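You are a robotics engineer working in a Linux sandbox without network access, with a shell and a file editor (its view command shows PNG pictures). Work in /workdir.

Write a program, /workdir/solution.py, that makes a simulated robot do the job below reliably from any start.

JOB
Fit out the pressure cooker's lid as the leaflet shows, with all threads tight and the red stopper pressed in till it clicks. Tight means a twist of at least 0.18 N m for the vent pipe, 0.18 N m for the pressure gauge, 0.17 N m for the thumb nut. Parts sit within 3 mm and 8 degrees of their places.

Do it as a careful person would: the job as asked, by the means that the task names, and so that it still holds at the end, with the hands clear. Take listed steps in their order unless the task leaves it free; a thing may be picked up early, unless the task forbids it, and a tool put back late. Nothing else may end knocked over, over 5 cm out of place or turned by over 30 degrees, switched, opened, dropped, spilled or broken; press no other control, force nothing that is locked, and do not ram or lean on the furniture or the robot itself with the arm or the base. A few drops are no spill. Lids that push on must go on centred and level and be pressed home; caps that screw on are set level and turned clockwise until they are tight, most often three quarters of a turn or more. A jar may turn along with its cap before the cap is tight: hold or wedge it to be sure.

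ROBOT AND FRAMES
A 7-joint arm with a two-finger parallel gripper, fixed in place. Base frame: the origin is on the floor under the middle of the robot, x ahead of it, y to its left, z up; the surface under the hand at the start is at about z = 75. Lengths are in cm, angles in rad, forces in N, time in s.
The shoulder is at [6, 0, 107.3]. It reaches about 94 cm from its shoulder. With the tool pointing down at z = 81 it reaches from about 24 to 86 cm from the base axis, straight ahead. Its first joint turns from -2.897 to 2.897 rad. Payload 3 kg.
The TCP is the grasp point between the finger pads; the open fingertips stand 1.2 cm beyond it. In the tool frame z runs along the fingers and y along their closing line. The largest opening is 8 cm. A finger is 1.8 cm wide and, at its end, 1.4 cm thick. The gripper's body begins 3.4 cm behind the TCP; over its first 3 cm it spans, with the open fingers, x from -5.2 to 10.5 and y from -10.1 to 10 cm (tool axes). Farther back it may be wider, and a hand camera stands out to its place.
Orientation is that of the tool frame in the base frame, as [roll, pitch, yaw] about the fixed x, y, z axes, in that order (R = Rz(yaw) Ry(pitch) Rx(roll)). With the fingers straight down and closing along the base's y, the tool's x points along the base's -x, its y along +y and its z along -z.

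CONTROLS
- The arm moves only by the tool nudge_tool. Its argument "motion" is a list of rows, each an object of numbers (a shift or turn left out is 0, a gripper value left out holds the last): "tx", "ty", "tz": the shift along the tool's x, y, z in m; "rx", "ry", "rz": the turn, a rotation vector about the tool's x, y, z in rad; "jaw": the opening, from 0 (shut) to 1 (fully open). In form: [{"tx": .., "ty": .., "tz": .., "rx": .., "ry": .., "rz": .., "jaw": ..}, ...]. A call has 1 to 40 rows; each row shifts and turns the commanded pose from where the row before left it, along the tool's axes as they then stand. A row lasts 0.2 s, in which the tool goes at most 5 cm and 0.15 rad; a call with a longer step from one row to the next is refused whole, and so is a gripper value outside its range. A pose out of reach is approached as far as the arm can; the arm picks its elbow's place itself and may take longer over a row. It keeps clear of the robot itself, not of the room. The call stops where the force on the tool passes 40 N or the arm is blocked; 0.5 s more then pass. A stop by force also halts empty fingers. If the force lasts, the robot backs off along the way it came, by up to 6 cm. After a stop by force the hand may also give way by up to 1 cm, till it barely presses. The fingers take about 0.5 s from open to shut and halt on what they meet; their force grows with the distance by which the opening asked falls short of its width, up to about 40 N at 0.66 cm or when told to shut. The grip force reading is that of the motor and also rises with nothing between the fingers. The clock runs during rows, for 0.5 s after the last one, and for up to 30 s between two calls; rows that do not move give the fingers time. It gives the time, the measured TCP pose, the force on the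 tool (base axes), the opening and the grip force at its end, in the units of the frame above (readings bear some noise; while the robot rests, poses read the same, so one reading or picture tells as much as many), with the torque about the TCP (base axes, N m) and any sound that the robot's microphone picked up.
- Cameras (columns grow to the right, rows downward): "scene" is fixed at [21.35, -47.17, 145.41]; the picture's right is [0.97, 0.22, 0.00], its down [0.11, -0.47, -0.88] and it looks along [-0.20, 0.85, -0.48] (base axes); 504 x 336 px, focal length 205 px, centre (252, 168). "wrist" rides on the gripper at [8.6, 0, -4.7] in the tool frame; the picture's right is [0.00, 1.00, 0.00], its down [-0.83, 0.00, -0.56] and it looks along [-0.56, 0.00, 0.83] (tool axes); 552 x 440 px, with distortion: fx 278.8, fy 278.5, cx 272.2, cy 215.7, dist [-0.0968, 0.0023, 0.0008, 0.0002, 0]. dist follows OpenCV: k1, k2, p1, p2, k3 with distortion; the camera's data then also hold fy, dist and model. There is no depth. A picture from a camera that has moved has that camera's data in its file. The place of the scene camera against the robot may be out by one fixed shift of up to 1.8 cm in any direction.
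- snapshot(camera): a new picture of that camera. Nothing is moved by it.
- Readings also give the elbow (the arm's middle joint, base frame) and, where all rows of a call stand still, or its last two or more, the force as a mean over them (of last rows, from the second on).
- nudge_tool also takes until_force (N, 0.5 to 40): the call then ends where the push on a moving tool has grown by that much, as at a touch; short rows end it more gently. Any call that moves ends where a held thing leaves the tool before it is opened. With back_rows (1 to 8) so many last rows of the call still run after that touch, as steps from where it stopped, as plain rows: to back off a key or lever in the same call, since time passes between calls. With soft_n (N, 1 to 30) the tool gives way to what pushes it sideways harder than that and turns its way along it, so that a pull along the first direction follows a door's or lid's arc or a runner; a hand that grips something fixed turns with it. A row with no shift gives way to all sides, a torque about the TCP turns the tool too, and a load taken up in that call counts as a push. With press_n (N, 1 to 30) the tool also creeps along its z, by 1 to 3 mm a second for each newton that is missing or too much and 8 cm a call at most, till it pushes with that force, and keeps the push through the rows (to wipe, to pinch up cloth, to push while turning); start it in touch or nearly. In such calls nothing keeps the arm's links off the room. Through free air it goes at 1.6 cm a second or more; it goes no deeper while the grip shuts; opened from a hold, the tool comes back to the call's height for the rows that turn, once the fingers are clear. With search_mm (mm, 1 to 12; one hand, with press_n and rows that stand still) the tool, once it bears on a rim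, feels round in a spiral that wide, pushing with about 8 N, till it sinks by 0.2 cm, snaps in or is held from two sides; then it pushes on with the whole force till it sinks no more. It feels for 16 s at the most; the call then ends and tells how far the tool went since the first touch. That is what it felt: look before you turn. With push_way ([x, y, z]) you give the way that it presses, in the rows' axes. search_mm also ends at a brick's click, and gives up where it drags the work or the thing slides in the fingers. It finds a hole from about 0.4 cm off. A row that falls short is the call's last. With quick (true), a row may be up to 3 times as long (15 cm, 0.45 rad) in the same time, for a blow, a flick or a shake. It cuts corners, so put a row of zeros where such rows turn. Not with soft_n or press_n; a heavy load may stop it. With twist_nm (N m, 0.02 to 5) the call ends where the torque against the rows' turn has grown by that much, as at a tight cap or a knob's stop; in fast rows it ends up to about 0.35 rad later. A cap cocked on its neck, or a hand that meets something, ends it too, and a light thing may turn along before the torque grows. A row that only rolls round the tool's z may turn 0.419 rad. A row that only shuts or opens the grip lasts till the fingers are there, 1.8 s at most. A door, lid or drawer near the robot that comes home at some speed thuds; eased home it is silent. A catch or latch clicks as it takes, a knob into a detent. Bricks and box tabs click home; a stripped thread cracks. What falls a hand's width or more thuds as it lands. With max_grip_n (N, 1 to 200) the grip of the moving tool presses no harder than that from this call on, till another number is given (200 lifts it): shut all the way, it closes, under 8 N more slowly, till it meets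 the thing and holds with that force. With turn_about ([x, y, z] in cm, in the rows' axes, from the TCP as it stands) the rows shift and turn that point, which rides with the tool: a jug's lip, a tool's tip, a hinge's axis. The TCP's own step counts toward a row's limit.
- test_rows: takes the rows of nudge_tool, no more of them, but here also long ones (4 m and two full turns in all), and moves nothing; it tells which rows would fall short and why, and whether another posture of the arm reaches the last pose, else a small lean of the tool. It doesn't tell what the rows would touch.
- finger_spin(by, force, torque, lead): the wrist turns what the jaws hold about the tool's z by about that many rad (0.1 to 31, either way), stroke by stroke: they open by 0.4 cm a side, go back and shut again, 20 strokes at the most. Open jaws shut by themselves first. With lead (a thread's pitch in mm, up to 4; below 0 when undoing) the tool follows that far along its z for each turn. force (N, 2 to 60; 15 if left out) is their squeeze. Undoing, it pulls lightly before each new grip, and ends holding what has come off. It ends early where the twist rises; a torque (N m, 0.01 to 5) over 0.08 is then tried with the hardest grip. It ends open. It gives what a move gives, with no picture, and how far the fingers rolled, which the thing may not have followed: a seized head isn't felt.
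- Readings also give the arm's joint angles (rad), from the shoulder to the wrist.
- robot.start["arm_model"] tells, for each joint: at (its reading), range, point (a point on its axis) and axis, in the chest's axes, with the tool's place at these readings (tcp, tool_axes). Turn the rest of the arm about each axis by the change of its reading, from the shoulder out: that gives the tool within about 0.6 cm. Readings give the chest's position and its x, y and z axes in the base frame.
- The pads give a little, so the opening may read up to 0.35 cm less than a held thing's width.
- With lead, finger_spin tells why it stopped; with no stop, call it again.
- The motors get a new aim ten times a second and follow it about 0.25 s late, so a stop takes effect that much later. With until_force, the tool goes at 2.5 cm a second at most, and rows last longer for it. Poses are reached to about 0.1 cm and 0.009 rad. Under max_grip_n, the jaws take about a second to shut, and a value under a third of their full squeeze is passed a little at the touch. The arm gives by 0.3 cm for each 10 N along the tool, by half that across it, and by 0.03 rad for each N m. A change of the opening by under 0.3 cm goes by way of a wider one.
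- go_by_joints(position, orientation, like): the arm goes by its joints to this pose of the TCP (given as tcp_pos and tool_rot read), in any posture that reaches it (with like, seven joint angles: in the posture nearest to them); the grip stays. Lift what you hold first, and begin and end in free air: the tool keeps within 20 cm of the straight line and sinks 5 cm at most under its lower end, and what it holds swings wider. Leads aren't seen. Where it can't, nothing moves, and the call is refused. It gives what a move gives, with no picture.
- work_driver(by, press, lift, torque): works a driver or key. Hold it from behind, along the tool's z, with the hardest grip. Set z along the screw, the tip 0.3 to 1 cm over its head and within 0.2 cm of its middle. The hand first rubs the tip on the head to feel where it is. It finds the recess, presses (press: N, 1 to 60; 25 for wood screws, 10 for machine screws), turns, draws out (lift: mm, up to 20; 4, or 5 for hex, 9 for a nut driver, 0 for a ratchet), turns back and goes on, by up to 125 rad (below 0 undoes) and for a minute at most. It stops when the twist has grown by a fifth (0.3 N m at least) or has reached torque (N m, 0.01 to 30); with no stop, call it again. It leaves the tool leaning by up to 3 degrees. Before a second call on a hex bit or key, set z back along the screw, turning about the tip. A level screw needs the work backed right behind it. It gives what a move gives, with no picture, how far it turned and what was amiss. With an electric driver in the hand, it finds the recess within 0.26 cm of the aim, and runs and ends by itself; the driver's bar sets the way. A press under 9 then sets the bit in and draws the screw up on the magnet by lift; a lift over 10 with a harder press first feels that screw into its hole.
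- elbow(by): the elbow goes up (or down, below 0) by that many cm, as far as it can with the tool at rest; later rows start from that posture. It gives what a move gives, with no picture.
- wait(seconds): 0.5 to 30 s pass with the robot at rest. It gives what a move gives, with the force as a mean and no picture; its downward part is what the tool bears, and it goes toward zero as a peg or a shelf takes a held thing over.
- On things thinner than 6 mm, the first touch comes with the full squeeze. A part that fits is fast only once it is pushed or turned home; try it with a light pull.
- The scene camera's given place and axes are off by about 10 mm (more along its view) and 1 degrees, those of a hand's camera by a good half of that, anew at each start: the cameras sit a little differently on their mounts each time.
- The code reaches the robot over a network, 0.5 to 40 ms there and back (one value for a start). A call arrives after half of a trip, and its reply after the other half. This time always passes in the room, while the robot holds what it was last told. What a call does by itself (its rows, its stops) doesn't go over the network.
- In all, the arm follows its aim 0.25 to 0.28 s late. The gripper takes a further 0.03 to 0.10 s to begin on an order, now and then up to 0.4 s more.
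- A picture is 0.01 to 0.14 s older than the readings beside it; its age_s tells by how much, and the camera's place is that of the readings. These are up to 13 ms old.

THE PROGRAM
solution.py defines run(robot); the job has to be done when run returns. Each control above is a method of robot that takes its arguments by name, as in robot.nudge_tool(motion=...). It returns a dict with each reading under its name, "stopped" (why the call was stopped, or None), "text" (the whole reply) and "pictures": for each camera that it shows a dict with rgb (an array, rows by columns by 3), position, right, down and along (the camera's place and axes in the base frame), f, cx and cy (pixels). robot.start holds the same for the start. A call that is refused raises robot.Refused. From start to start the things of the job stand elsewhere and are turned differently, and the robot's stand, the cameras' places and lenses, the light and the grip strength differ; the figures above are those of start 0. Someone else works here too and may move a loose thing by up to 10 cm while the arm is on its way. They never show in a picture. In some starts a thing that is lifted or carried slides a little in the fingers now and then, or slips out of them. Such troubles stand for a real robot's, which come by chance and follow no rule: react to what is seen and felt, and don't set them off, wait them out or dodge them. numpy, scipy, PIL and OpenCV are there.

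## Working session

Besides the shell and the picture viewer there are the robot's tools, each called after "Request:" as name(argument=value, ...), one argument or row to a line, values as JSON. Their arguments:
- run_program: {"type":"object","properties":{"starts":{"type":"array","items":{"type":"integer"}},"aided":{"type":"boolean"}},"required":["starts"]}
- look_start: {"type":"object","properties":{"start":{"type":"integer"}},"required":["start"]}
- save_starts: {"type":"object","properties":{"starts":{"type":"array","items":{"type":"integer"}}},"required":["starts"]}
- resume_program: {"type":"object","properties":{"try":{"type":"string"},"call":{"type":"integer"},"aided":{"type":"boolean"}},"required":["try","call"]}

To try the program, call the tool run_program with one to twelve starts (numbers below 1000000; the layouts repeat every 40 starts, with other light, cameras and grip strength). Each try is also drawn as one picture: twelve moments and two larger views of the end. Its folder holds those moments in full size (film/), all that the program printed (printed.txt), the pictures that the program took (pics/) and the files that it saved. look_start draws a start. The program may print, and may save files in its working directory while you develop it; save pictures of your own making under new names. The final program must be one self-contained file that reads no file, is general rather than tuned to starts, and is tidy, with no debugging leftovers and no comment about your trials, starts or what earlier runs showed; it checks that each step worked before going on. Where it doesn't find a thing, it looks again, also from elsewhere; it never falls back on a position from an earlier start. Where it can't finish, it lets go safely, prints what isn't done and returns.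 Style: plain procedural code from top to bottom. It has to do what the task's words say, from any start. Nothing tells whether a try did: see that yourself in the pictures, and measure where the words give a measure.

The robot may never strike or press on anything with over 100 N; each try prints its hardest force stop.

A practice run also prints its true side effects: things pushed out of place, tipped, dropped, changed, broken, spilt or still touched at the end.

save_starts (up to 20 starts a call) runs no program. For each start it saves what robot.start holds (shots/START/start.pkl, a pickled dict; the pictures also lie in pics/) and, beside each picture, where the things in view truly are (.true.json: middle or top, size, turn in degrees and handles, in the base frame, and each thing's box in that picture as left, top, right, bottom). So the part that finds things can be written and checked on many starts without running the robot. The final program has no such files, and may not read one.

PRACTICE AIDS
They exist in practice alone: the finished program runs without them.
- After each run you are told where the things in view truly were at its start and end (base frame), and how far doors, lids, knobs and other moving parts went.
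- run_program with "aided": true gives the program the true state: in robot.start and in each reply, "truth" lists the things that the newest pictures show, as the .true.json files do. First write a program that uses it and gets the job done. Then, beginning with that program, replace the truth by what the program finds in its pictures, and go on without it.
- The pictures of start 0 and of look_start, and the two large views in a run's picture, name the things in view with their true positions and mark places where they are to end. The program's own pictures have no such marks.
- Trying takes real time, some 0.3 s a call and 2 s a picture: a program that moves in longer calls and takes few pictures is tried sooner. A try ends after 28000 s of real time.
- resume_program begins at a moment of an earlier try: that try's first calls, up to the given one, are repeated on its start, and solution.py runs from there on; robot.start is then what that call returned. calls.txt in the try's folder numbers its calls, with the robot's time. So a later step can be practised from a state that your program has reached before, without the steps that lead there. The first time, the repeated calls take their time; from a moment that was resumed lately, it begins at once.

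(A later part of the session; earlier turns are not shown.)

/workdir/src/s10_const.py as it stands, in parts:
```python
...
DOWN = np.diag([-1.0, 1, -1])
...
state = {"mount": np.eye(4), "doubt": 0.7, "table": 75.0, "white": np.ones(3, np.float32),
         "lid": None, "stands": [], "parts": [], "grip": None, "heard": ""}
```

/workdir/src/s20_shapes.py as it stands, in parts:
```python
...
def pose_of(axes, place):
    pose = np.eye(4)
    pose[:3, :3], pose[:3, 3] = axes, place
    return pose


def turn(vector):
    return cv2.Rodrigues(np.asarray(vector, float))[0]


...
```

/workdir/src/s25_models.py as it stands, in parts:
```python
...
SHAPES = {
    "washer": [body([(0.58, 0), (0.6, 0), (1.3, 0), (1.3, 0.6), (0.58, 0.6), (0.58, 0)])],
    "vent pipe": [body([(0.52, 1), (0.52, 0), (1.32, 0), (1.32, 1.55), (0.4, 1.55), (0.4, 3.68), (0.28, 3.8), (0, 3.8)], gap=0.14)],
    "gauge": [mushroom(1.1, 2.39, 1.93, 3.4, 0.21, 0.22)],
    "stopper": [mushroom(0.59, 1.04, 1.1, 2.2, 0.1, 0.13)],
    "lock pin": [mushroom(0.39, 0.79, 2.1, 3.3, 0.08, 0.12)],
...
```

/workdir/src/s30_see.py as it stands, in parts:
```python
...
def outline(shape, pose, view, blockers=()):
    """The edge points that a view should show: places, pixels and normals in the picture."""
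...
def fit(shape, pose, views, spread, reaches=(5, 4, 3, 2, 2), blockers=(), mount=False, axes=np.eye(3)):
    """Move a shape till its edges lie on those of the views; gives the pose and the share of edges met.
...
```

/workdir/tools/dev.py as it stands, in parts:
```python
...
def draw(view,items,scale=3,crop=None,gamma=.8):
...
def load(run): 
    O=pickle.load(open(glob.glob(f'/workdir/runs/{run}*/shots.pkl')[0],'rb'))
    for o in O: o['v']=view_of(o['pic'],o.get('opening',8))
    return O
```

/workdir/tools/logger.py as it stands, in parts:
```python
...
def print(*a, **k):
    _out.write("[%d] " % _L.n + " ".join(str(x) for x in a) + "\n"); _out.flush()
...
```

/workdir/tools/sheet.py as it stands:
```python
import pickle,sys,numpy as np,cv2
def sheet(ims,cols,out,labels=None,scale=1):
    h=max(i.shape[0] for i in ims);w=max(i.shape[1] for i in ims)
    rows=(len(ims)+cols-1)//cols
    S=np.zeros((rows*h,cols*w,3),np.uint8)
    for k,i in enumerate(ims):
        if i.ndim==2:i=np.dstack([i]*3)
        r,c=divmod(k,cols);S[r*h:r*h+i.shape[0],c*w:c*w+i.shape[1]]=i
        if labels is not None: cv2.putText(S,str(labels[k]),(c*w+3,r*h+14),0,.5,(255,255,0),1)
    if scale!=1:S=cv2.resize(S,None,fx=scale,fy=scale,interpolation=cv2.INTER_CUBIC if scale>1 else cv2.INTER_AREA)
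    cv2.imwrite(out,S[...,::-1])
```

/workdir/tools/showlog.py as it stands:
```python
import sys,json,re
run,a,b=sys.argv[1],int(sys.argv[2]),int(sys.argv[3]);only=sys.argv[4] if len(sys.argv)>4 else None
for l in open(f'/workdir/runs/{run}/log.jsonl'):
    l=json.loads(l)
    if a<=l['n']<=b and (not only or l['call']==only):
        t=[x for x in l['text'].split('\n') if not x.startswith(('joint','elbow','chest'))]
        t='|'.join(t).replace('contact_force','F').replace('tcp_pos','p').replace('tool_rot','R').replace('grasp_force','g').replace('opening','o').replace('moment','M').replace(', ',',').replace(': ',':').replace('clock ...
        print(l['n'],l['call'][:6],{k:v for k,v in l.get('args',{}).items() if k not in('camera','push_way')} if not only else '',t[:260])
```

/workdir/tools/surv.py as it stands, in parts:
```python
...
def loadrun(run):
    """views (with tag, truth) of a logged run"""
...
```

```bash
cd /workdir; cat src/s32_match.py src/s34_search.py; cat tools/dev.py; tail -30 data/016_start34/notes.txt; ls data/016_start34/pics | tail -30
```

```text
def grain_of(image):
    """How clearly, and which way, an edge runs at each pixel (with the angle doubled)."""
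    image = np.sqrt(image + 6) * 20
    dx, dy = (cv2.Sobel(image, cv2.CV_32F, *order, scale=1 / 8) for order in ((1, 0), (0, 1)))
    xx, yy, xy = (dx * dx).mean(axis=2), (dy * dy).mean(axis=2), (dx * dy).mean(axis=2)
    return np.dstack([xx - yy, 2 * xy]) / (xx + yy + EDGE_FLOOR ** 2)[..., None]


def in_picture(view, pixels):
    """Which pixels lie in the picture and show something other than the fingers."""
    if "free" not in view:
        free = np.ones(view["image"].shape[:2], np.uint8)
        for box in np.concatenate([finger_boxes(view["opening"]), view.get("held", np.zeros((0, 2, 3)))]):
            corners = np.array(np.meshgrid(*(box + np.array([[-1], [1]]) * state["doubt"]).T)).reshape(3, -1).T
            cv2.fillConvexPoly(free, cv2.convexHull(project(view, outof(view["tool"], corners)).astype(np.int32)), 0)
        free[:3], free[-3:], free[:, :3], free[:, -3:] = 0, 0, 0, 0
        view["free"] = free.astype(np.float32)
    return sample(view["free"], pixels)


def edge_match(points, ways, view):
    """For each set of edge points (last axis but one): their summed agreement with the view, and how many show."""
    pixels = project(view, points)
    along = unit(project(view, points + 0.02 * ways) - pixels)
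    if "grain" not in view:
        view["grain"] = cv2.GaussianBlur(grain_of(view["image"]), (0, 0), 1.8)
    grain, shown = sample(view["grain"], pixels), in_picture(view, pixels)
    agreement = grain[..., 0] * (along[..., 1] ** 2 - along[..., 0] ** 2) - 2 * grain[..., 1] * along[..., 0] * along[..., 1]
    return (agreement * shown).sum(axis=-1), shown.sum(axis=-1)


def grid_about(place, reach, step):
    ticks = np.arange(-reach, reach + step / 2, step)
    return np.asarray(place, float) + np.array([(x, y, 0) for x in ticks for y in ticks])


def sweep(points, ways, shifts, views):
    """How well the edge points agree with the views after each of the shifts."""
    scores = []
    for some in np.array_split(shifts, len(shifts) * len(points) // 200000 + 1):
        total, count = np.sum([edge_match(points + some[:, None], ways, view) for view in views], axis=0)
        scores.append(total / (count + 0.2 * len(points)))
    return np.concatenate(scores)


def ground_point(view, pixel, height):
    eye, ray = camera_of(view)[:3, 3], rays_of(view, pixel)
    return eye + ray * ((height - eye[2]) / np.minimum(ray[:, 2:], -0.05))


def spot_lid(view, near=None):
    """The lid's place in one view from its two round edges, and the share of them that is met."""
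    angles = np.arange(48) * 2 * np.pi / 48
    out = np.column_stack([np.cos(angles), np.sin(angles), 0 * angles])
    points = np.vstack([out * LID_FLAT, out * LID_RADIUS - [0, 0, LID_SLOPE]])
    ways = np.tile(np.cross(UP, out), (2, 1))
    if near is None:
        shifts = grid_about(ground_point(view, view["centre"], state["table"] + LID_HEIGHT)[0], 45, 0.6)
    else:
        shifts = np.vstack([grid_about(near + rise * UP, 4.5, 0.3) for rise in np.arange(-3, 3.1, 0.5)])
    scores = sweep(points, ways, shifts, [view])
    return fit(LID_DISH, upright(shifts[scores.argmax()]), [view], [2, 2, 2, 1e-3, 1e-3, 1e-3], (6, 4, 3, 2))


def turn_lid(place, views, fittings):
    """The lid's pose at this place, turned so that its fittings agree best with the views."""
    yaws = np.arange(0, 2 * np.pi, 0.02)
    scores = np.zeros(len(yaws))
    for first in range(0, len(yaws), 21):
        some = np.array([turn([0, 0, yaw]) for yaw in yaws[first:first + 21]])
        for view in views:
            points, ways, shown = edges_of(fittings, into(upright(place, yaws[first + 10]), camera_of(view)[:3, 3]))
            points, ways = (edges[shown][::3] @ some.transpose(0, 2, 1) for edges in (points, ways))
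            scores[first:first + 21] += edge_match(points + place, ways, view)[0]
    return upright(place, yaws[scores.argmax()])


def calibrate(lid, views):
    """Fit the lid and the camera's seat on the hand to views from all round; gives the lid's pose and the fit's worth."""
    state["mount"] = np.eye(4)
    slopes, places = [np.hstack([np.zeros((6, 3)), np.diag(0.15 / np.array(MOUNT_SPREAD))])], [np.zeros(6)]
    for view in views:
        seen, support = spot_lid(view, lid[:3, 3])
        axes, local = view["nominal"][:3, :3], into(view["nominal"], seen[:3, 3])
        slopes.append(support ** 2 * np.hstack([np.eye(3), -axes, -axes @ np.cross(np.eye(3), local).T]))
        places.append(support ** 2 * seen[:3, 3])
    first = np.linalg.lstsq(np.vstack(slopes), np.concatenate(places), rcond=None)[0]
    state["mount"], level = pose_of(turn(first[6:]), first[3:6]), [3, 3, 3, 1e-3, 1e-3]
    lid, _ = fit(LID_DISH, upright(first[:3]), views, level + [1e-3], (8, 6, 4, 3), mount=True)
    lid = turn_lid(lid[:3, 3], views, LID_FITTINGS)
    lid, _ = fit(LID_DISH + LID_FITTINGS, lid, views, level + [0.1], (4, 3, 3, 2, 2, 2), mount=True)
    return fit(LID_FITTINGS, lid, views, level + [0.1], (2,))


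def level_grid(centre, reach, cell):
    """The points of a level square about the centre; x grows with the columns and y with the rows."""
    ticks = np.arange(-round(reach / cell), round(reach / cell) + 1) * cell
    return np.dstack([*np.meshgrid(ticks, ticks), np.zeros((len(ticks), len(ticks)))]) + centre


def laid_out(view, grid):
    """A view laid onto a level grid, in true colours, and where it shows the room."""
    pixels = project(view, grid)
    return sample(view["image"], pixels) / state["white"], in_picture(view, pixels)


def paint_of(image, paint, cell):
    """How much each cell of a laid-out view looks like the paint, from 0 to 1."""
    hue, colour, light = cv2.split(cv2.cvtColor(image, cv2.COLOR_RGB2HSV))
    if paint in PAINTS:
        middle, width, least, most = PAINTS[paint]
        return (np.clip(2 - np.abs((hue - middle + 180) % 360 - 180) / width, 0, 1)
                * np.clip(np.minimum(colour / least, most / (colour + 1e-3)) * 4 - 3, 0, 1))
    light = np.log(light + 8)
    if paint in ("black", "dial"):
        window = np.ones((int(6 / cell) | 1,) * 2)
        contrast = cv2.morphologyEx(light, cv2.MORPH_BLACKHAT, window)
        if paint == "dial":
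            contrast = np.maximum(contrast, cv2.morphologyEx(light, cv2.MORPH_TOPHAT, window))
        return np.clip(contrast * 2 - 0.4, 0, 1) * np.clip(2 - colour / 0.25, 0, 1)
    dx, dy = (cv2.Sobel(light, cv2.CV_32F, *order, scale=0.125 / cell) for order in ((1, 0), (0, 1)))
    size = dx * dx + dy * dy + 0.06
    xx, yy, xy = (cv2.GaussianBlur(term / size, (0, 0), 0.9 / cell) for term in (dx * dx, dy * dy, dx * dy))
    return xx + yy - np.hypot(xx - yy, 2 * xy)


def seen_at_height(layer, view, centre, cell, rise, scaled=True):
    """A layer laid out at the centre's height, as it would lie so much higher."""
    eye = camera_of(view)[:3, 3] - centre
    gain, middle = eye[2] / (eye[2] - rise), (len(layer) - 1) / 2
    shift = (1 - gain) * (eye[:2] / cell + scaled * middle)
    matrix = np.column_stack([np.eye(2) * (gain if scaled else 1), shift])
    return cv2.warpAffine(layer, matrix, layer.shape[1::-1], flags=cv2.INTER_LINEAR | cv2.WARP_INVERSE_MAP)


def spots_of(paint, size, views, centre, reach, rises, cell=0.2):
    """Places where the views agree on a spot of the paint and size, the clearest first."""
    grid = level_grid(centre, reach, cell)
    total = np.zeros((len(rises), *grid.shape[:2], 2), np.float32)
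    for view in views:
        image, free = laid_out(view, grid)
        layer = paint_of(image, paint, cell)
        layer = cv2.GaussianBlur(layer, (0, 0), size / cell) - 0.7 * cv2.GaussianBlur(layer, (0, 0), 3 * size / cell)
        ways = unit(camera_of(view)[:3, 3] - grid)
        trust = (cv2.erode(free, np.ones((9, 9))) * ways[..., 2] ** 2).astype(np.float32)
        layer = np.dstack([np.sqrt(np.maximum(layer, 0)) * trust, trust])
        total += [seen_at_height(layer, view, centre, cell, rise) for rise in rises]
    votes = total[..., 0] / (total[..., 1] + 0.5)
    best = votes.max(axis=0)
    rows, columns = np.nonzero((best == cv2.dilate(best, np.ones((11, 11)))) & (best > 0.08))
    places = grid[rows, columns] + np.outer(np.array(rises)[votes.argmax(axis=0)[rows, columns]], UP)
    order = np.argsort(-best[rows, columns])
    return places[order], best[rows, columns][order]


def stencil(name, pose, view, centre, half, cell):
    """What a part should look like in a laid-out view: the run of its edges, and its paint."""
    shape, eye = SHAPES[name], camera_of(view)[:3, 3]

    def cells(points):
        points = outof(pose, points)
        flat = eye + (points - eye) * ((centre[2] - eye[2]) / (points[:, 2:] - eye[2]))
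        return (flat - centre)[:, :2] / cell + half

    points, ways, shown = edges_of(shape, into(pose, eye))
    at = cells(points[shown])
    along = unit(cells(points[shown] + 0.02 * ways[shown]) - at)
    layers = np.zeros((2 * half + 1, 2 * half + 1, 3), np.float32)
    columns, rows = np.clip(np.rint(at), 0, 2 * half).astype(int).T
    layers[rows, columns, :2] = np.column_stack([along[:, 1] ** 2 - along[:, 0] ** 2, -2 * along[:, 0] * along[:, 1]])
    count = np.count_nonzero(layers[..., 0])
    if PARTS[name]["paint"] in PAINTS:
        painted = np.zeros(layers.shape[:2], np.float32)
        for corners in pieces_of(PAINTED.get(name, shape)):
            cv2.fillConvexPoly(painted, cv2.convexHull(np.rint(cells(corners)).astype(np.int32)), 1.0)
        contrast = painted - cv2.GaussianBlur(painted, (0, 0), 0.3 / cell)
        layers[..., 2] = contrast * PAINT_WEIGHT * count / (np.sum(contrast * painted) + 1e-6)
    return layers, count


def search(name, centre, reach, turns, views):
    """The part's best place about the centre for each of the turns: poses and scores, the best first."""
    middle, radius = ball_of(SHAPES[name])
    cell = 0.1 if radius < 4 else 0.16
    half, rises = int(radius * 1.35 / cell) + 5, np.arange(-1.2, 1.3, 0.2)
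    span = round(reach / cell) + 10
    grid, fields = level_grid(centre, (span + half) * cell, cell), []
    for view in views:
        image, free = laid_out(view, grid)
        field = np.dstack([cv2.GaussianBlur(grain_of(image), (0, 0), 0.9), paint_of(image, PARTS[name]["paint"], cell)])
        fields.append(field * free[..., None])
    poses, scores = [], []
    for axes in turns:
        pose, total, counts = pose_of(axes, centre - axes @ middle), 0, 0
        for view, field in zip(views, fields):
            layers, count = stencil(name, pose, view, centre, half, cell)
            match = cv2.matchTemplate(field, layers, cv2.TM_CCORR)
            total += np.array([seen_at_height(match, view, centre, cell, rise, False) for rise in rises])[:, 10:-10, 10:-10]
            counts += count
        level, row, column = np.unravel_index(total.argmax(), total.shape)
        pose[:3, 3] += [(column - span + 10) * cell, (row - span + 10) * cell, rises[level]]
        poses.append(pose)
        scores.append(total.max() / counts)
    order = np.argsort(scores)[::-1]
    return np.array(poses)[order], np.array(scores)[order]


def turns_of(name):
    """Ways in which a part may stand or lie."""
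    if not PARTS[name]["round"]:
        return [turn([0, 0, yaw]) @ turn([roll, 0, 0]) for roll in np.radians([0, 90, 180, 270])[:2 if PARTS[name]["flips"] else 4]
                for yaw in np.radians(np.arange(0, 180, 5))]
    tilts = np.radians([0, 22, 45, 67, 90, 113, 135, 158, 180])[:5 if PARTS[name]["flips"] else 9]
    return [turn(tilt * heading(yaw)) for tilt in tilts
            for yaw in np.linspace(0, 2 * np.pi, int(17 * np.sin(tilt)) + 1, endpoint=False)]


def middle_of(name, pose):
    return outof(pose, ball_of(SHAPES[name])[0])


def afloat(name, pose):
    """How far a part in this pose would hang over, or sink into, whatever it should rest on."""
    skin = outof(pose, skin_of(name)[::5])
    gaps = skin[:, 2] - ground_at(state["floor"], skin)
    return max(gaps.min(), -np.percentile(gaps, 4), 0)


def recognise(name, centre, reach, views, tries=5):
    """The pose in which a part near the centre fits the views best, and the worth of that fit (0 to 1)."""
    poses, scores = search(name, centre, reach, turns_of(name), views)
    scores = scores - [0.3 * max(afloat(name, pose) - 0.4, 0) - 0.05 * (pose[2, 2] > 0.99) for pose in poses]
    poses, found = poses[np.argsort(-scores)], []
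    while len(poses) and len(found) < tries:
        pose = poses[0]
        poses = poses[poses[:, :3, 2] @ pose[:3, 2] < 0.9]
        for angle in (0.17, 0.08):
            turns = [pose[:3, :3] @ turn(angle * heading(yaw)) for yaw in np.arange(6) * np.pi / 3]
            pose = search(name, middle_of(name, pose), 0.3, [pose[:3, :3]] + turns, views)[0][0]
        pose, support = fit(SHAPES[name], pose, views, [1, 1, 1, 0.4, 0.4, 0.4], (4, 3, 3, 2, 2))
        score = search(name, middle_of(name, pose), 0, [pose[:3, :3]], views)[1][0]
        best = 1 + PAINT_WEIGHT if PARTS[name]["paint"] in PAINTS else 1
        found.append((pose, (support + score) / (1 + best) - 0.4 * max(afloat(name, pose) - 0.2, 0)))
    return max(found, key=lambda item: item[1])
import sys,glob,pickle,time
sys.path.insert(0,'/workdir/tools')
from sheet import sheet
def debug(*a): print(' '.join(str(np.round(x,2)) if isinstance(x,(float,np.floating)) else str(x) for x in a))
for f in sorted(glob.glob('/workdir/src/s*.py')): exec(compile(open(f).read(),f,'exec'))
np.set_printoptions(precision=3,suppress=True,linewidth=160)
def draw(view,items,scale=3,crop=None,gamma=.8):
    im=cv2.resize((255*(view['image']/255)**gamma).astype(np.uint8),None,fx=scale,fy=scale,interpolation=cv2.INTER_CUBIC)
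    allp=[]
    for shape,pose in items:
        P,px,n=outline(shape,pose,view);allp.append(px)
        for u in px: cv2.circle(im,tuple(np.round((u+.5)*scale-.5).astype(int).tolist()),0 if scale<3 else 1,(0,255,0) if len(allp)==1 else (255,0,255),-1)
    if crop:
        c=np.vstack(allp) if len(allp) and len(np.vstack(allp)) else project(view,items[0][1][:3,3][None])
        c=((c.min(0)+c.max(0))/2*scale).astype(int)
        im=cv2.getRectSubPix(im,(crop,crop),(float(c[0]),float(c[1])))
    return im
def mountvec(): return np.r_[state['mount'][:3,3],np.degrees(cv2.Rodrigues(state['mount'][:3,:3])[0].ravel())]
def load(run): 
    O=pickle.load(open(glob.glob(f'/workdir/runs/{run}*/shots.pkl')[0],'rb'))
    for o in O: o['v']=view_of(o['pic'],o.get('opening',8))
    return O
[543] ===== thumb nut t 1071 clock 977.1
[552] close thumb nut 0.66 [86.39 27.33 75.69] 0.4
[552] grasp (True, False, array([0.35, 0.  , 0.9 ]), 22, 22, 3.7, array([-0.55,  0.81]))
[555] still there 0.06
[555] ===== thumb nut t 1093 clock 1003.9
[564] close thumb nut 0.66 [86.36 27.31 75.72] 0.85
[564] grasp (True, False, array([0.35, 0.  , 0.9 ]), 22, 22, 3.7, array([-0.55,  0.84]))
[567] still there 0.11
[567] ===== thumb nut t 1116 clock 1029.6
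[576] close thumb nut 0.66 [86.36 27.32 75.72] 0.7
[576] grasp (True, False, array([0.35, 0.  , 0.9 ]), 22, 22, 3.7, array([-0.55,  0.84]))
[579] still there 0.13
[579] ===== thumb nut t 1139 clock 1055.5
[588] close thumb nut 0.66 [86.36 27.3  75.72] 0.95
[588] grasp (True, False, array([0.35, 0.  , 0.9 ]), 22, 22, 3.7, array([-0.55,  0.84]))
[591] still there 0.13
[591] ===== thumb nut t 1159 clock 1081.0
[600] close thumb nut 0.65 [86.37 27.33 75.71] 0.52
[600] grasp (True, False, array([0.35, 0.  , 0.9 ]), 22, 22, 3.7, array([-0.55,  0.82]))
[603] still there 0.13
[603] ===== thumb nut t 1182 clock 1106.3
[612] close thumb nut 0.66 [86.36 27.33 75.71] 0.54
[612] grasp (True, False, array([0.35, 0.  , 0.9 ]), 22, 22, 3.7, array([-0.55,  0.83]))
[615] still there 0.13
[615] ===== thumb nut t 1205 clock 1132.1
[624] close thumb nut 0.66 [86.36 27.33 75.71] 0.5
[624] grasp (True, False, array([0.35, 0.  , 0.9 ]), 22, 22, 3.7, array([-0.55,  0.83]))
[627] still there 0.13
[628] Not done: these parts are not seated and fast: thumb nut, weight.
[628] END t 1227 cpu 169 clock 1162.5 rss 334 vm
636_wrist.json
636_wrist.png
639_wrist.json
639_wrist.png
642_wrist.json
642_wrist.png
645_wrist.json
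645_wrist.png
648_wrist.json
648_wrist.png
652_wrist.json
652_wrist.png
655_wrist.json
655_wrist.png
658_wrist.json
658_wrist.png
661_wrist.json
661_wrist.png
664_wrist.json
664_wrist.png
667_wrist.json
667_wrist.png
670_wrist.json
670_wrist.png
673_wrist.json
673_wrist.png
676_wrist.json
676_wrist.png
680_wrist.json
680_wrist.png
```

```bash
cd /workdir; cat tools/surv.py; cat tools/sheet.py; python tools/showlog.py 016_start34 483 496; sed -n 488,497p data/016_start34/calls.txt | cut -c1-200
```

```text
exec(open('/workdir/tools/dev.py').read())
import json
def loadrun(run):
    """views (with tag, truth) of a logged run"""
    L=[json.loads(l) for l in open(f'{run}/log.jsonl')]
    snaps=[l for l in L if l['call']=='snapshot' and l['args'].get('camera')=='wrist']
    files=sorted(glob.glob(f'{run}/pics/*_wrist.json'))
    V=[];T={}
    for f,l in zip(files,[L[0]]+snaps):
        p=json.load(open(f));p['rgb']=cv2.imread(f[:-4]+'png')[...,::-1].copy()
        v=view_of(p,l.get('opening') or 8.0);v['tag']=l.get('tag','start');v['truth']=l.get('truth') or [];v['rgb']=p['rgb'];v['n']=l['n'];v['mount']=l.get('mount');V.append(v)
        for t in v['truth']: T[(t['name'],tuple(t['centre']))]=t
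    arm=L[0]['arm']
    state['shoulder']=np.array([6,0,107.31])
    return V,list(T.values()),arm
STARTS=[1,5,7,8,9,15,20,27,30,33,34,38]
def survey(i): return loadrun(f'/workdir/data/012_start{i}')
CAL=pickle.load(open('/workdir/v/cal.pkl','rb'))
def calsurvey(i):
    V,T,arm=survey(i);lid,state['mount']=CAL[i];state['doubt']=.25;state['table']=lid[2,3]-3.8;state['lid']=lid;state['white']=np.ones(3,np.float32)
    g=np.vstack([laid_out(v,level_grid(lid[:3,3],12,.5))[0].reshape(-1,3) for v in V[1:7]]);g=g[(g.min(1)>30)&(g.max(1)<235)];state['white']=np.median(g/g[:,1:2],axis=0)
    return V,T,lid
def ortho(views,pose,hx,hy,px=.1,mode='median'):
    xs=np.arange(-hx,hx,px);ys=np.arange(hy,-hy,-px)
    P=outof(pose,np.dstack([*np.meshgrid(xs,ys),np.zeros((len(ys),len(xs)))]))
    S=[]
    for v in views:
        u=project(v,P);im=sample(v['image'],u);im[in_picture(v,u)<.9]=np.nan;S.append(im)
    import warnings;warnings.simplefilter('ignore')
    return np.nan_to_num(np.nanmedian(S,axis=0)).clip(0,255).astype(np.uint8)
def tr(T,name): return [t for t in T if t['name']==name]
NAMES={'fibre washer':'washer','valve weight':'weight','lock pin':'lock pin','heat shield':'heat shield','lid handle':'handle','vent pipe':'vent pipe','pressure gauge':'gauge','safety stopper':'stopper','thumb nut':'thumb nut'}
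def groups(V,T):
    G={}
    for v in V[18:]: G.setdefault(v['tag'],[]).append(v)
    for tag,vs in G.items():
        *n,x,y=tag.split();n=' '.join(n);t=min(tr(T,n),key=lambda t:np.hypot(t['centre'][0]-float(x),t['centre'][1]-float(y)))
        yield NAMES[n],t,vs
INV={v:k for k,v in NAMES.items()}
def world(i):
    V,T,lid=calsurvey(i);W={}
    for k in (0,1): W.update(pickle.load(open(f'/workdir/v/world{k}.pkl','rb')))
    state.update(W[i]);map_floor();return V,T,lid
import pickle,sys,numpy as np,cv2
def sheet(ims,cols,out,labels=None,scale=1):
    h=max(i.shape[0] for i in ims);w=max(i.shape[1] for i in ims)
    rows=(len(ims)+cols-1)//cols
    S=np.zeros((rows*h,cols*w,3),np.uint8)
    for k,i in enumerate(ims):
        if i.ndim==2:i=np.dstack([i]*3)
        r,c=divmod(k,cols);S[r*h:r*h+i.shape[0],c*w:c*w+i.shape[1]]=i
        if labels is not None: cv2.putText(S,str(labels[k]),(c*w+3,r*h+14),0,.5,(255,255,0),1)
    if scale!=1:S=cv2.resize(S,None,fx=scale,fy=scale,interpolation=cv2.INTER_CUBIC if scale>1 else cv2.INTER_AREA)
    cv2.imwrite(out,S[...,::-1])
483 snapsh {} taken
484 nudge_ {'motion': 14} 853.8|p:[84.14,26.47,84.93]|R:[-3.089,0.246,-2.609]|F:[-0.4,-0.4,0.3]|M:[-0.03,0.02,-0.01]|o:7.99|g:0.0
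485 wait {'seconds': 0.5} 854.8|p:[84.13,26.48,84.93]|R:[-3.089,0.248,-2.607]|F:[-0.2,0.0,0.4]|mF:[0.05,0.28,-0.08]|M:[0.04,-0.01,-0.01]|o:7.99|g:0.0
486 snapsh {} taken
487 nudge_ {'motion': 13} 858.0|p:[84.08,26.54,84.91]|R:[-2.896,0.04,-1.414]|F:[1.1,0.1,0.5]|M:[-0.03,0.02,-0.02]|o:7.99|g:0.0
488 wait {'seconds': 0.5} 859.0|p:[84.08,26.53,84.91]|R:[-2.897,0.04,-1.415]|F:[0.2,0.0,-0.4]|mF:[0.02,-0.07,-0.03]|M:[-0.02,0.02,-0.01]|o:7.99|g:0.0
489 snapsh {} taken
490 nudge_ {'motion': 14} 862.3|p:[84.07,26.57,87.37]|R:[-3.014,-0.215,-0.231]|F:[0.0,-0.2,0.6]|M:[0.03,0.03,0.0]|o:7.99|g:0.0
491 wait {'seconds': 0.5} 863.3|p:[84.06,26.6,87.25]|R:[-3.014,-0.213,-0.23]|F:[0.1,-0.7,0.8]|mF:[-0.11,-0.1,-0.1]|M:[-0.05,-0.03,0.02]|o:7.99|g:0.1
492 snapsh {} taken
493 nudge_ {'motion': 27} 874.8|p:[86.4,27.15,80.22]|R:[3.14,0.394,-2.419]|F:[-0.4,-0.5,1.3]|M:[0.02,0.04,-0.01]|o:3.72|g:0.0
494 wait {'seconds': 0.5} 875.8|p:[86.39,27.16,80.22]|R:[3.14,0.394,-2.419]|F:[-0.9,0.0,-0.2]|mF:[-0.32,-0.37,-0.09]|M:[0.01,-0.01,-0.04]|o:3.72|g:0.0
495 snapsh {} taken
496 nudge_ {'motion': 10} 878.8|p:[84.09,26.67,84.84]|R:[-3.088,0.246,-2.609]|F:[0.4,0.4,-0.3]|M:[-0.01,0.0,-0.01]|o:8.0|g:0.1
488 859.0 s wait
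489 859.0 s snapshot
490 862.3 s nudge_tool
491 863.3 s wait
492 863.3 s snapshot
493 874.8 s nudge_tool
494 875.8 s wait
495 875.8 s snapshot
496 878.8 s nudge_tool
497 879.8 s wait
```

```bash
cd /workdir; export OMP_NUM_THREADS=1 OPENBLAS_NUM_THREADS=1; cat > /tmp/a.py <<'E'
exec(open('/workdir/tools/surv.py').read())
V,T,arm=loadrun('/workdir/data/016_start34')
state.update(pickle.load(open('/workdir/data/016_start34/state_0495.pkl','rb')))
part=[p for p in state['parts'] if p['name']=='thumb nut' and p['seat'] is None][0]
print(part['pose'])
ims=[]
for v in V:
    if v['n'] in (489,492,495):
        ims.append(draw(v,[(SHAPES['thumb nut'],part['pose'])],4,420))
        print(v['n'],fit(SHAPES['thumb nut'],part['pose'],[v],[0.1,0.1,0.1,.03,.03,.03],(3,2))[1],len(outline(SHAPES['thumb nut'],part['pose'],v)[0]))
        if v['n']==495: full=draw(v,[(SHAPES['thumb nut'],part['pose'])],1)
sheet(ims+[full],2,'/workdir/v/a.png')
E
python /tmp/a.py
```

```text
[[ 1.     0.     0.014 86.363]
 [-0.     1.     0.004 27.313]
 [-0.014 -0.004  1.    75.007]
 [ 0.     0.     0.     1.   ]]
489 0.750142373273086 112
492 0.8450232530122375 111
495 0.1344814108163129 112
```

View /workdir/v/a.png

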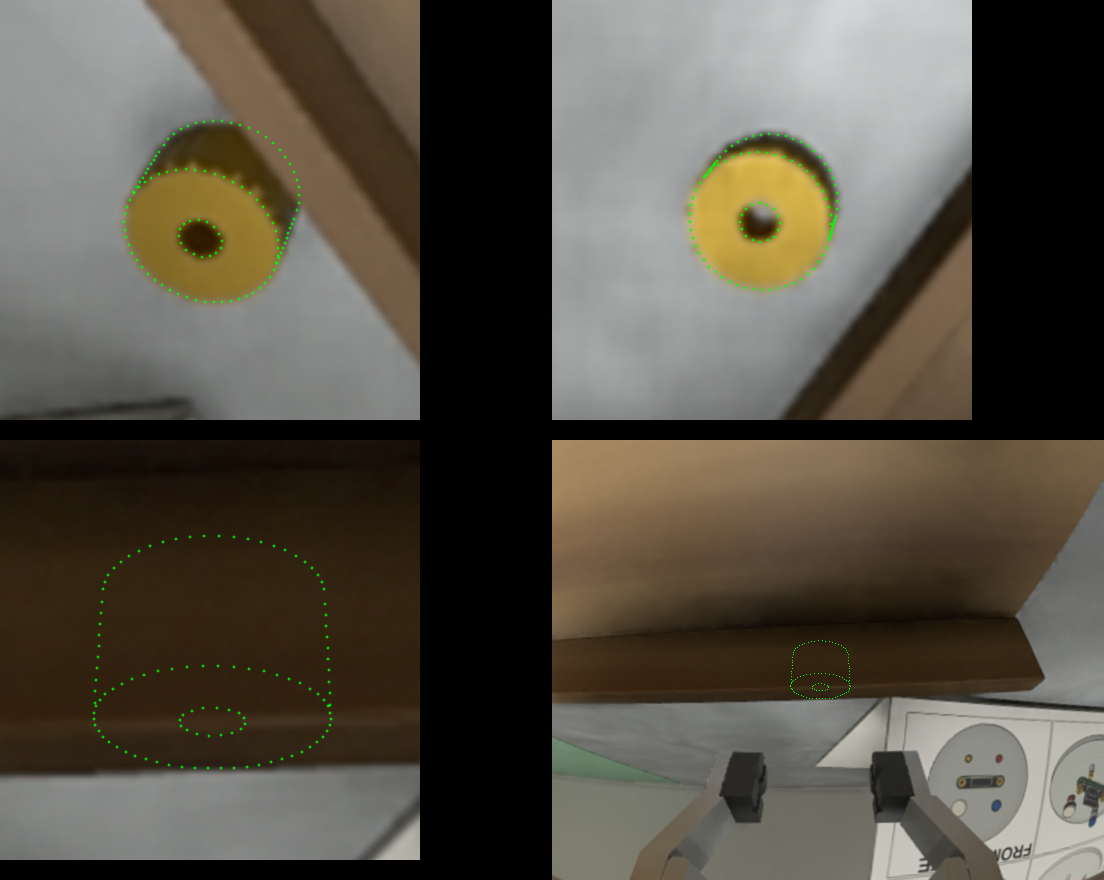

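```bash
cd /workdir; python tools/showlog.py 016_start9 440 475 | cut -c1-250; grep -n "stroke\|strokes" data/016_start9/notes.txt | sed -n '1,200p' | awk -F'[][]' '$2>400 && $2<480' | cut -c1-150
```

```text
440 nudge_ {'motion': 6, 'twist_nm': 0.13, 'max_grip_n': 39.130434782608695} 830.0|p:[40.7,47.17,81.83]|R:[3.141,0.003,-1.44]|F:[-1.8,-3.9,0.4]|M:[-0.02,0.01,0.0]|o:2.21|g:39.5
441 nudge_ {'motion': 6} 832.4|p:[40.66,47.31,81.86]|R:[3.14,-0.004,-0.04]|F:[-0.5,0.3,0.2]|M:[0.01,-0.04,0.01]|o:3.22|g:0.0
442 nudge_ {'motion': 6, 'twist_nm': 0.13, 'max_grip_n': 39.130434782608695} 834.3|p:[40.73,47.28,81.84]|R:[-3.141,-0.002,-1.438]|F:[0.5,-5.3,-0.1]|M:[0.02,0.02,-0.02]|o:2.24|g:39.2
443 nudge_ {'motion': 6} 836.7|p:[40.69,47.23,81.87]|R:[-3.14,0.004,-0.033]|F:[1.1,-0.2,0.9]|M:[-0.01,0.02,-0.03]|o:3.25|g:0.1
444 nudge_ {'motion': 6, 'twist_nm': 0.13, 'max_grip_n': 39.130434782608695} 838.6|p:[40.68,47.3,81.84]|R:[-3.14,0.005,-1.445]|F:[-2.2,-4.3,2.6]|M:[-0.03,0.03,-0.02]|o:2.1|g:38.9
445 nudge_ {'motion': 6} 841.0|p:[40.63,47.34,81.94]|R:[3.14,-0.004,-0.042]|F:[0.4,-0.6,0.4]|M:[0.03,-0.02,0.01]|o:3.18|g:0.0
446 nudge_ {'motion': 6, 'twist_nm': 0.13, 'max_grip_n': 39.130434782608695} 842.9|p:[40.7,47.35,81.87]|R:[-3.14,0.0,-1.438]|F:[1.4,0.1,-0.1]|M:[-0.01,0.02,-0.02]|o:2.1|g:38.8
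447 nudge_ {'motion': 6} 845.4|p:[40.64,47.3,81.75]|R:[-3.138,0.0,-0.037]|F:[0.9,0.3,0.9]|M:[-0.02,0.02,-0.02]|o:3.21|g:0.1
448 nudge_ {'motion': 6, 'twist_nm': 0.13, 'max_grip_n': 39.130434782608695} 847.1|p:[40.77,47.5,81.74]|R:[-3.138,0.005,-1.442]|F:[-0.4,5.2,1.4]|M:[-0.11,0.01,0.0]|o:2.2|g:39.2
449 nudge_ {'motion': 6} 849.5|p:[40.71,47.23,81.85]|R:[-3.14,-0.002,-0.033]|F:[0.3,0.4,-0.5]|M:[-0.03,0.02,-0.03]|o:3.21|g:0.0
450 nudge_ {'motion': 6, 'twist_nm': 0.13, 'max_grip_n': 39.130434782608695} 851.4|p:[40.77,47.36,81.84]|R:[-3.14,0.003,-1.442]|F:[3.4,5.5,-0.6]|M:[-0.03,0.13,-0.01]|o:2.22|g:39.3
451 nudge_ {'motion': 6} 853.8|p:[40.67,47.3,81.9]|R:[-3.142,-0.002,-0.033]|F:[0.9,-0.3,-0.5]|M:[0.0,-0.02,0.0]|o:3.25|g:0.2
452 nudge_ {'motion': 6, 'twist_nm': 0.13, 'max_grip_n': 39.130434782608695} 855.7|p:[40.76,47.39,81.86]|R:[3.14,0.005,-1.442]|F:[0.3,2.6,1.7]|M:[0.0,0.01,-0.04]|o:2.18|g:39.5
453 nudge_ {'motion': 6} 857.6|p:[40.64,47.33,81.78]|R:[3.138,0.003,-0.037]|F:[-0.4,0.6,0.0]|M:[-0.02,-0.02,0.02]|o:3.16|g:0.0
454 nudge_ {'motion': 6, 'twist_nm': 0.13, 'max_grip_n': 39.130434782608695} 859.6|p:[40.73,47.35,81.75]|R:[3.138,0.003,-1.448]|F:[1.6,4.7,0.2]|M:[0.19,-0.16,0.01]|o:2.09|g:39.2
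455 nudge_ {'motion': 6} 861.9|p:[40.66,47.18,81.9]|R:[3.141,0.003,-0.034]|F:[0.2,-0.2,-0.2]|M:[0.01,0.01,-0.04]|o:3.17|g:0.0
456 nudge_ {'motion': 6, 'twist_nm': 0.13, 'max_grip_n': 39.130434782608695} 863.9|p:[40.77,47.31,81.83]|R:[-3.14,0.003,-1.442]|F:[1.0,3.9,1.1]|M:[0.19,-0.07,-0.02]|o:2.07|g:39.4
457 nudge_ {'motion': 6} 865.6|p:[40.71,47.31,81.83]|R:[-3.137,-0.004,-0.037]|F:[-0.5,0.6,0.3]|M:[-0.02,0.03,-0.02]|o:3.16|g:0.1
458 nudge_ {'motion': 6, 'twist_nm': 0.13, 'max_grip_n': 39.130434782608695} 867.6|p:[40.82,47.42,81.81]|R:[-3.138,0.009,-1.443]|F:[3.9,5.0,-0.7]|M:[-0.01,0.06,0.01]|o:2.16|g:39.2
459 nudge_ {'motion': 6} 869.8|p:[40.65,47.23,81.92]|R:[-3.141,0.0,-0.042]|F:[0.1,0.6,-0.3]|M:[0.04,-0.01,0.0]|o:3.17|g:0.2
460 nudge_ {'motion': 6, 'twist_nm': 0.13, 'max_grip_n': 39.130434782608695} 871.8|p:[40.8,47.35,81.9]|R:[-3.14,0.005,-1.448]|F:[3.2,5.8,-0.2]|M:[0.0,0.01,0.01]|o:2.21|g:38.5
461 nudge_ {'motion': 6} 874.6|p:[40.72,47.17,81.79]|R:[-3.142,0.0,-0.035]|F:[0.1,0.7,0.6]|M:[-0.01,0.04,0.04]|o:3.15|g:0.1
462 nudge_ {'motion': 6, 'twist_nm': 0.13, 'max_grip_n': 39.130434782608695} 877.4|p:[40.89,47.35,81.72]|R:[-3.14,0.003,-1.436]|F:[5.1,5.9,0.2]|M:[-0.07,0.11,0.07]|o:2.22|g:39.0
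463 nudge_ {'motion': 6} 879.7|p:[40.62,47.19,81.76]|R:[3.136,0.0,-0.035]|F:[-2.5,-4.1,-0.4]|M:[0.01,-0.01,-0.03]|o:3.26|g:1.8
464 nudge_ {'motion': 6, 'twist_nm': 0.13, 'max_grip_n': 39.130434782608695} 880.5|p:[40.68,46.97,81.74]|R:[3.137,0.002,-0.03]|F:[1.1,1.4,-2.4]|M:[-0.15,0.04,-0.05]|o:2.07|g:39.2|stops so far:1,the hardest at 40 N|stopped in row 1:the force on the to
465 nudge_ {'motion': 3} 881.7|p:[40.66,47.26,81.78]|R:[3.137,0.0,-0.037]|F:[0.6,-0.1,-0.4]|M:[0.02,0.0,0.0]|o:3.22|g:0.1|stops so far:1,the hardest at 40 N
466 nudge_ {'motion': 1, 'max_grip_n': 200} 882.6|p:[40.65,47.08,81.74]|R:[3.134,0.002,-0.038]|F:[0.2,-3.9,1.6]|mF:[-0.91,-3.31,0.7]|M:[-0.03,0.01,-0.01]|o:2.08|g:38.7|stops so far:1,the hardest at 40 N
467 nudge_ {'motion': 1} 883.4|p:[40.66,47.12,81.74]|R:[3.135,0.002,-0.134]|F:[-0.6,-1.5,1.5]|M:[-0.18,0.03,0.01]|o:2.08|g:38.6|stops so far:1,the hardest at 40 N
468 nudge_ {'motion': 1} 884.1|p:[40.67,47.18,81.73]|R:[3.135,0.002,-0.237]|F:[-2.3,-3.1,1.3]|M:[0.14,-0.03,0.0]|o:2.08|g:39.4|stops so far:1,the hardest at 40 N
469 nudge_ {'motion': 1} 884.9|p:[40.68,47.22,81.73]|R:[3.135,0.002,-0.337]|F:[0.7,0.3,1.3]|M:[-0.01,0.0,0.02]|o:2.08|g:38.9|stops so far:1,the hardest at 40 N
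470 nudge_ {'motion': 1} 885.6|p:[40.68,47.25,81.75]|R:[3.134,-0.002,-0.436]|F:[0.3,1.1,0.4]|M:[-0.03,0.19,0.05]|o:2.08|g:38.8|stops so far:1,the hardest at 40 N
471 nudge_ {'motion': 1} 886.3|p:[40.7,47.29,81.75]|R:[3.135,0.0,-0.538]|F:[1.9,5.0,0.6]|M:[-0.01,0.05,0.05]|o:2.08|g:39.1|stops so far:1,the hardest at 40 N
472 nudge_ {'motion': 1} 887.2|p:[40.72,47.31,81.73]|R:[3.136,0.0,-0.639]|F:[2.8,2.6,0.7]|M:[0.02,-0.02,0.06]|o:2.08|g:39.1|stops so far:1,the hardest at 40 N
473 nudge_ {'motion': 4} 889.1|p:[40.64,47.21,81.87]|R:[-3.14,-0.004,-0.04]|F:[0.4,0.0,0.4]|M:[-0.01,-0.02,-0.03]|o:3.2|g:0.0|stops so far:1,the hardest at 40 N
474 nudge_ {'motion': 6, 'twist_nm': 0.13, 'max_grip_n': 39.130434782608695} 891.1|p:[40.84,47.39,81.85]|R:[-3.138,0.0,-1.444]|F:[6.3,5.0,-0.4]|M:[0.08,-0.02,0.0]|o:2.15|g:38.8|stops so far:1,the hardest at 40 N
475 nudge_ {'motion': 6} 893.4|p:[40.59,47.24,81.84]|R:[3.14,0.005,-0.039]|F:[0.1,-0.4,0.5]|M:[0.02,-0.03,0.01]|o:3.16|g:0.0|stops so far:1,the hardest at 40 N
151:[420] stroke 0.0 [-0.01 -0.1  -0.01] [-1.9, -5.4, 0.5] -0.01 2.14 False
152:[422] stroke 1.4 [-0.03 -0.03  0.05] [-2.0, -3.8, 2.4] -0.01 2.2 False
153:[424] stroke 2.8 [ 0.15  0.26 -0.04] [5.0, 8.5, -0.7] 0.0 2.25 False
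154:[426] stroke 4.2 [0.19 0.11 0.08] [1.1, 2.3, 1.1] 0.03 2.18 False
155:[428] stroke 5.6 [ 0.17  0.09 -0.12] [2.8, -0.3, -0.5] -0.02 2.09 False
156:[430] stroke 7.0 [0.16 0.15 0.07] [4.4, 5.0, -0.9] 0.02 2.18 False
157:[432] stroke 8.4 [ 0.18  0.16 -0.02] [3.0, 3.0, -0.5] -0.02 2.21 False
158:[434] stroke 9.8 [ 0.05  0.12 -0.03] [3.2, 3.8, 1.0] 0.01 2.22 False
159:[436] stroke 11.2 [ 0.07 -0.03  0.05] [-1.1, -5.6, 2.1] 0.0 2.08 False
160:[438] stroke 12.6 [ 0.04 -0.02 -0.13] [-0.8, -2.8, -0.3] 0.03 2.14 False
161:[440] stroke 14.0 [ 0.04 -0.08 -0.02] [-1.8, -3.9, 0.4] 0.0 2.21 False
162:[442] stroke 15.4 [ 0.07  0.03 -0.01] [0.5, -5.3, -0.1] -0.02 2.24 False
163:[444] stroke 16.8 [ 0.02  0.05 -0.01] [-2.2, -4.3, 2.6] -0.02 2.1 False
164:[446] stroke 18.2 [0.04 0.1  0.02] [1.4, 0.1, -0.1] -0.02 2.1 False
165:[448] stroke 19.6 [ 0.11  0.25 -0.11] [-0.4, 5.2, 1.4] 0.0 2.2 False
166:[450] stroke 21.0 [ 0.11  0.11 -0.01] [3.4, 5.5, -0.6] -0.01 2.22 False
167:[452] stroke 22.4 [0.1  0.14 0.01] [0.3, 2.6, 1.7] -0.04 2.18 False
168:[454] stroke 23.8 [ 0.07  0.1  -0.1 ] [1.6, 4.7, 0.2] 0.01 2.09 False
169:[456] stroke 25.2 [ 0.11  0.06 -0.02] [1.0, 3.9, 1.1] -0.02 2.07 False
170:[458] stroke 26.6 [ 0.16  0.17 -0.04] [3.9, 5.0, -0.7] 0.01 2.16 False
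171:[460] stroke 28.0 [0.14 0.1  0.05] [3.2, 5.8, -0.2] 0.01 2.21 False
172:[462] stroke 29.4 [ 0.23  0.1  -0.13] [5.1, 5.9, 0.2] 0.07 2.22 False
174:[464] stroke 30.8 [ 0.02 -0.28 -0.11] [1.1, 1.4, -2.4] -0.05 2.07 True
176:[474] stroke 32.2 [ 0.18  0.14 -0.  ] [6.3, 5.0, -0.4] 0.0 2.15 False
177:[476] stroke 33.6 [ 0.2   0.14 -0.08] [0.5, 6.8, -0.2] -0.04 2.23 False
178:[478] stroke 35.0 [ 0.24  0.04 -0.03] [4.5, 2.4, 1.3] 0.0 2.22 False
```

```bash
cd /workdir; grep -n "lock pin" -A14 data/016_start34/notes.txt | sed -n '18,60p' | cut -c1-170; grep -n "=== lock pin" -A12 data/016_start5/notes.txt | cut -c1-170
```

```text
89:[258] close lock pin 0.6 [42.   43.3  76.72] 136.97
90-[258] grasp (True, False, array([-0.65,  0.  ,  1.  ]), 128, 13, 2.98, array([1.64, 3.53]))
91-[262] still there 0.77
92-[264] gripped 1.49 1.58 [ 0.02 -0.01  0.04]
93-[265] set down (array([29.06, 51.77, 77.87]), 78, 50, array([ 0.67, 10.35]))
94-[268] put at [-0.06  0.04  0.03]
95:[270] ===== lock pin t 563 clock 491.4
96:[280] close lock pin 0.54 [29.32 51.68 76.46] 79.24
97-[280] grasp (True, True, array([0., 0., 1.]), 45, 34, 2.98, array([-0.82,  9.89]))
98-[283] still there 0.6
99-[285] gripped 1.47 1.58 [-0.04 -0.02  0.02]
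100:[290] held lock pin 0.41 0.53 [ 0.74  0.01 -0.53] [ 0.    6.21 -0.  ]
101-[290] lid 0.59 [-0.02  0.    0.  ] 0.03
102:[293] held lock pin 0.57 0.64 [-0.44 -0.02  0.16] [-0.    3.75  0.  ]
103-[293] lid 0.57 [ 0.03 -0.   -0.  ] -0.03
104-[293] lined up [ 0.01 -0.02 -0.  ] 0.06
105-[295] slid to 1.78 [-0.06  0.  ]
106-[296] slid to 1.77 [-0.05 -0.01]
107-[297] felt [ 0.07 -0.4  -0.07]
108-[298] slid to -0.0 [ 0.06 -0.38]
109-[306] lid 0.7 [-0.04  0.02  0.  ] -0.01
110:[306] inspect lock pin 0.89 [ 0.08 -0.06  0.03] 0.82 -0.01
111-[306] ===== heat shield t 621 clock 555.2
112-[316] close heat shield 0.73 [74.56 10.24 77.21] 0.4
113-[316] grasp (True, True, array([0. , 0. , 0.9]), 0, 0, 4.56, array([-2.21, 10.59]))
114-[320] still there 0.89
115-[322] gripped 3.13 3.16 [ 0.   -0.05 -0.07]
116-[327] held heat shield 0.83 0.87 [ 0.02  0.02 -0.06] [0.   0.09 0.02]
117-[327] lid 0.63 [-0.01 -0.02  0.  ] 0.1
118-[327] lined up [-0.02 -0.01  0.  ] 0.05
119-[329] slid to 0.04 [-0.02  0.  ]
120-[338] lid 0.66 [0.02 0.02 0.  ] -0.09
121-[338] inspect heat shield 0.88 [-0.   -0.07  0.05] 0.4 0.22
122-[338] ===== handle t 668 clock 609.7
123-[347] close handle 0.7 [82.17 20.32 78.3 ] 0.4
124-[347] grasp (True, True, array([0.  , 0.  , 0.25]), 8, 7, 7.9, array([-0.08,  3.89]))
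110:[328] ===== lock pin t 691 clock 614.8
111-[337] close lock pin 0.63 [40.81 81.26 75.77] 87.06
112-[337] grasp (False, False, array([ 0.  , -0.08,  1.  ]), 58, 30, np.float64(3.4), array([-2.76,  0.39]))
113-[340] still there 0.51
114-[342] gripped 1.68 2.0 [-0.06  0.06 -0.04]
115-[343] set down (array([38.24, 65.4 , 79.05]), 25, 38, array([-2.08,  4.5 ]))
116-[346] put at [-0.02  0.09 -0.02]
117:[348] ===== lock pin t 734 clock 661.0
118-[358] close lock pin 0.52 [37.93 65.19 76.41] 75.23
119-[358] grasp (True, True, array([0.35, 0.  , 1.  ]), 52, 23, 2.98, array([-0.83,  1.65]))
120-[361] still there 0.46
121-[363] gripped 1.48 1.58 [-0.07 -0.04  0.04]
122-[368] held lock pin 0.11 0.36 [ 0.61  0.01 -0.59] [ 0.   17.79 -0.  ]
123-[368] lid 0.46 [ 0.01 -0.03  0.  ] -0.07
124-[368] set down (array([25.4 , 63.49, 79.41]), 33, 38, array([-2. ,  5.5]))
125-[371] put at [-0.05  0.01  0.1 ]
126:[373] ===== lock pin t 773 clock 709.4
127-[384] close lock pin 0.51 [25.54 62.92 76.43] 71.47
128-[384] grasp (True, True, array([0., 0., 1.]), 30, 41, 2.98, array([-0.67,  2.73]))
129-[387] still there 0.66
130-[389] gripped 1.48 1.58 [ 0.01 -0.05 -0.03]
131-[393] held lock pin 0.67 0.74 [-0.08  0.01  0.1 ] [ 0.   -3.64 -0.  ]
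132-[393] lid 0.52 [-0.02  0.02  0.  ] 0.04
133-[393] lined up [0.01 0.03 0.  ] 0.08
134-[395] slid to 0.22 [-0.02  0.01]
135-[403] lid 0.59 [-0.02 -0.02  0.  ] 0.05
136-[403] inspect lock pin 0.86 [-0.06  0.02  0.04] 1.81 0.02
137-[403] ===== heat shield t 816 clock 762.1
138-[414] close heat shield 0.71 [67.46 17.33 77.21] 0.0
```

```bash
cd /workdir; export OMP_NUM_THREADS=1 OPENBLAS_NUM_THREADS=1; cat > /tmp/a.py <<'E'
exec(open('/workdir/tools/surv.py').read())
debug=lambda *a:None
ims=[]
for run,st,ns,lean,aside,dep in (('016_start34','0270',(283,290,293),45,0,1.),('016_start5','0348',(361,368),52.5,.35,1.),('016_start5','0373',(393,),30,0,1.)):
    V,T,arm=loadrun('/workdir/data/'+run)
    state.update(pickle.load(open(f'/workdir/data/{run}/state_{st}.pkl','rb')))
    for v in V:
        if v['n'] in ns:
            items=[]
            for sg in (1,-1):
                axes=turn([0,sg*np.radians(lean),0])@DOWN
                held=pose_of(axes,[aside,0,dep]-2.66*axes[:,2])
                if (v['tool']@held)[2,2]>.95: items=[(SHAPES['lock pin'],v['tool']@held)];print(v['n'],sg)
            if not items: items=[(SHAPES['lock pin'],v['tool']@held)]
            ims.append(draw(v,items,3,500,.6))
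sheet(ims,3,'/workdir/v/a.png')
E
python /tmp/a.py
```

```text
283 -1
290 1
293 1
368 1
393 1
```

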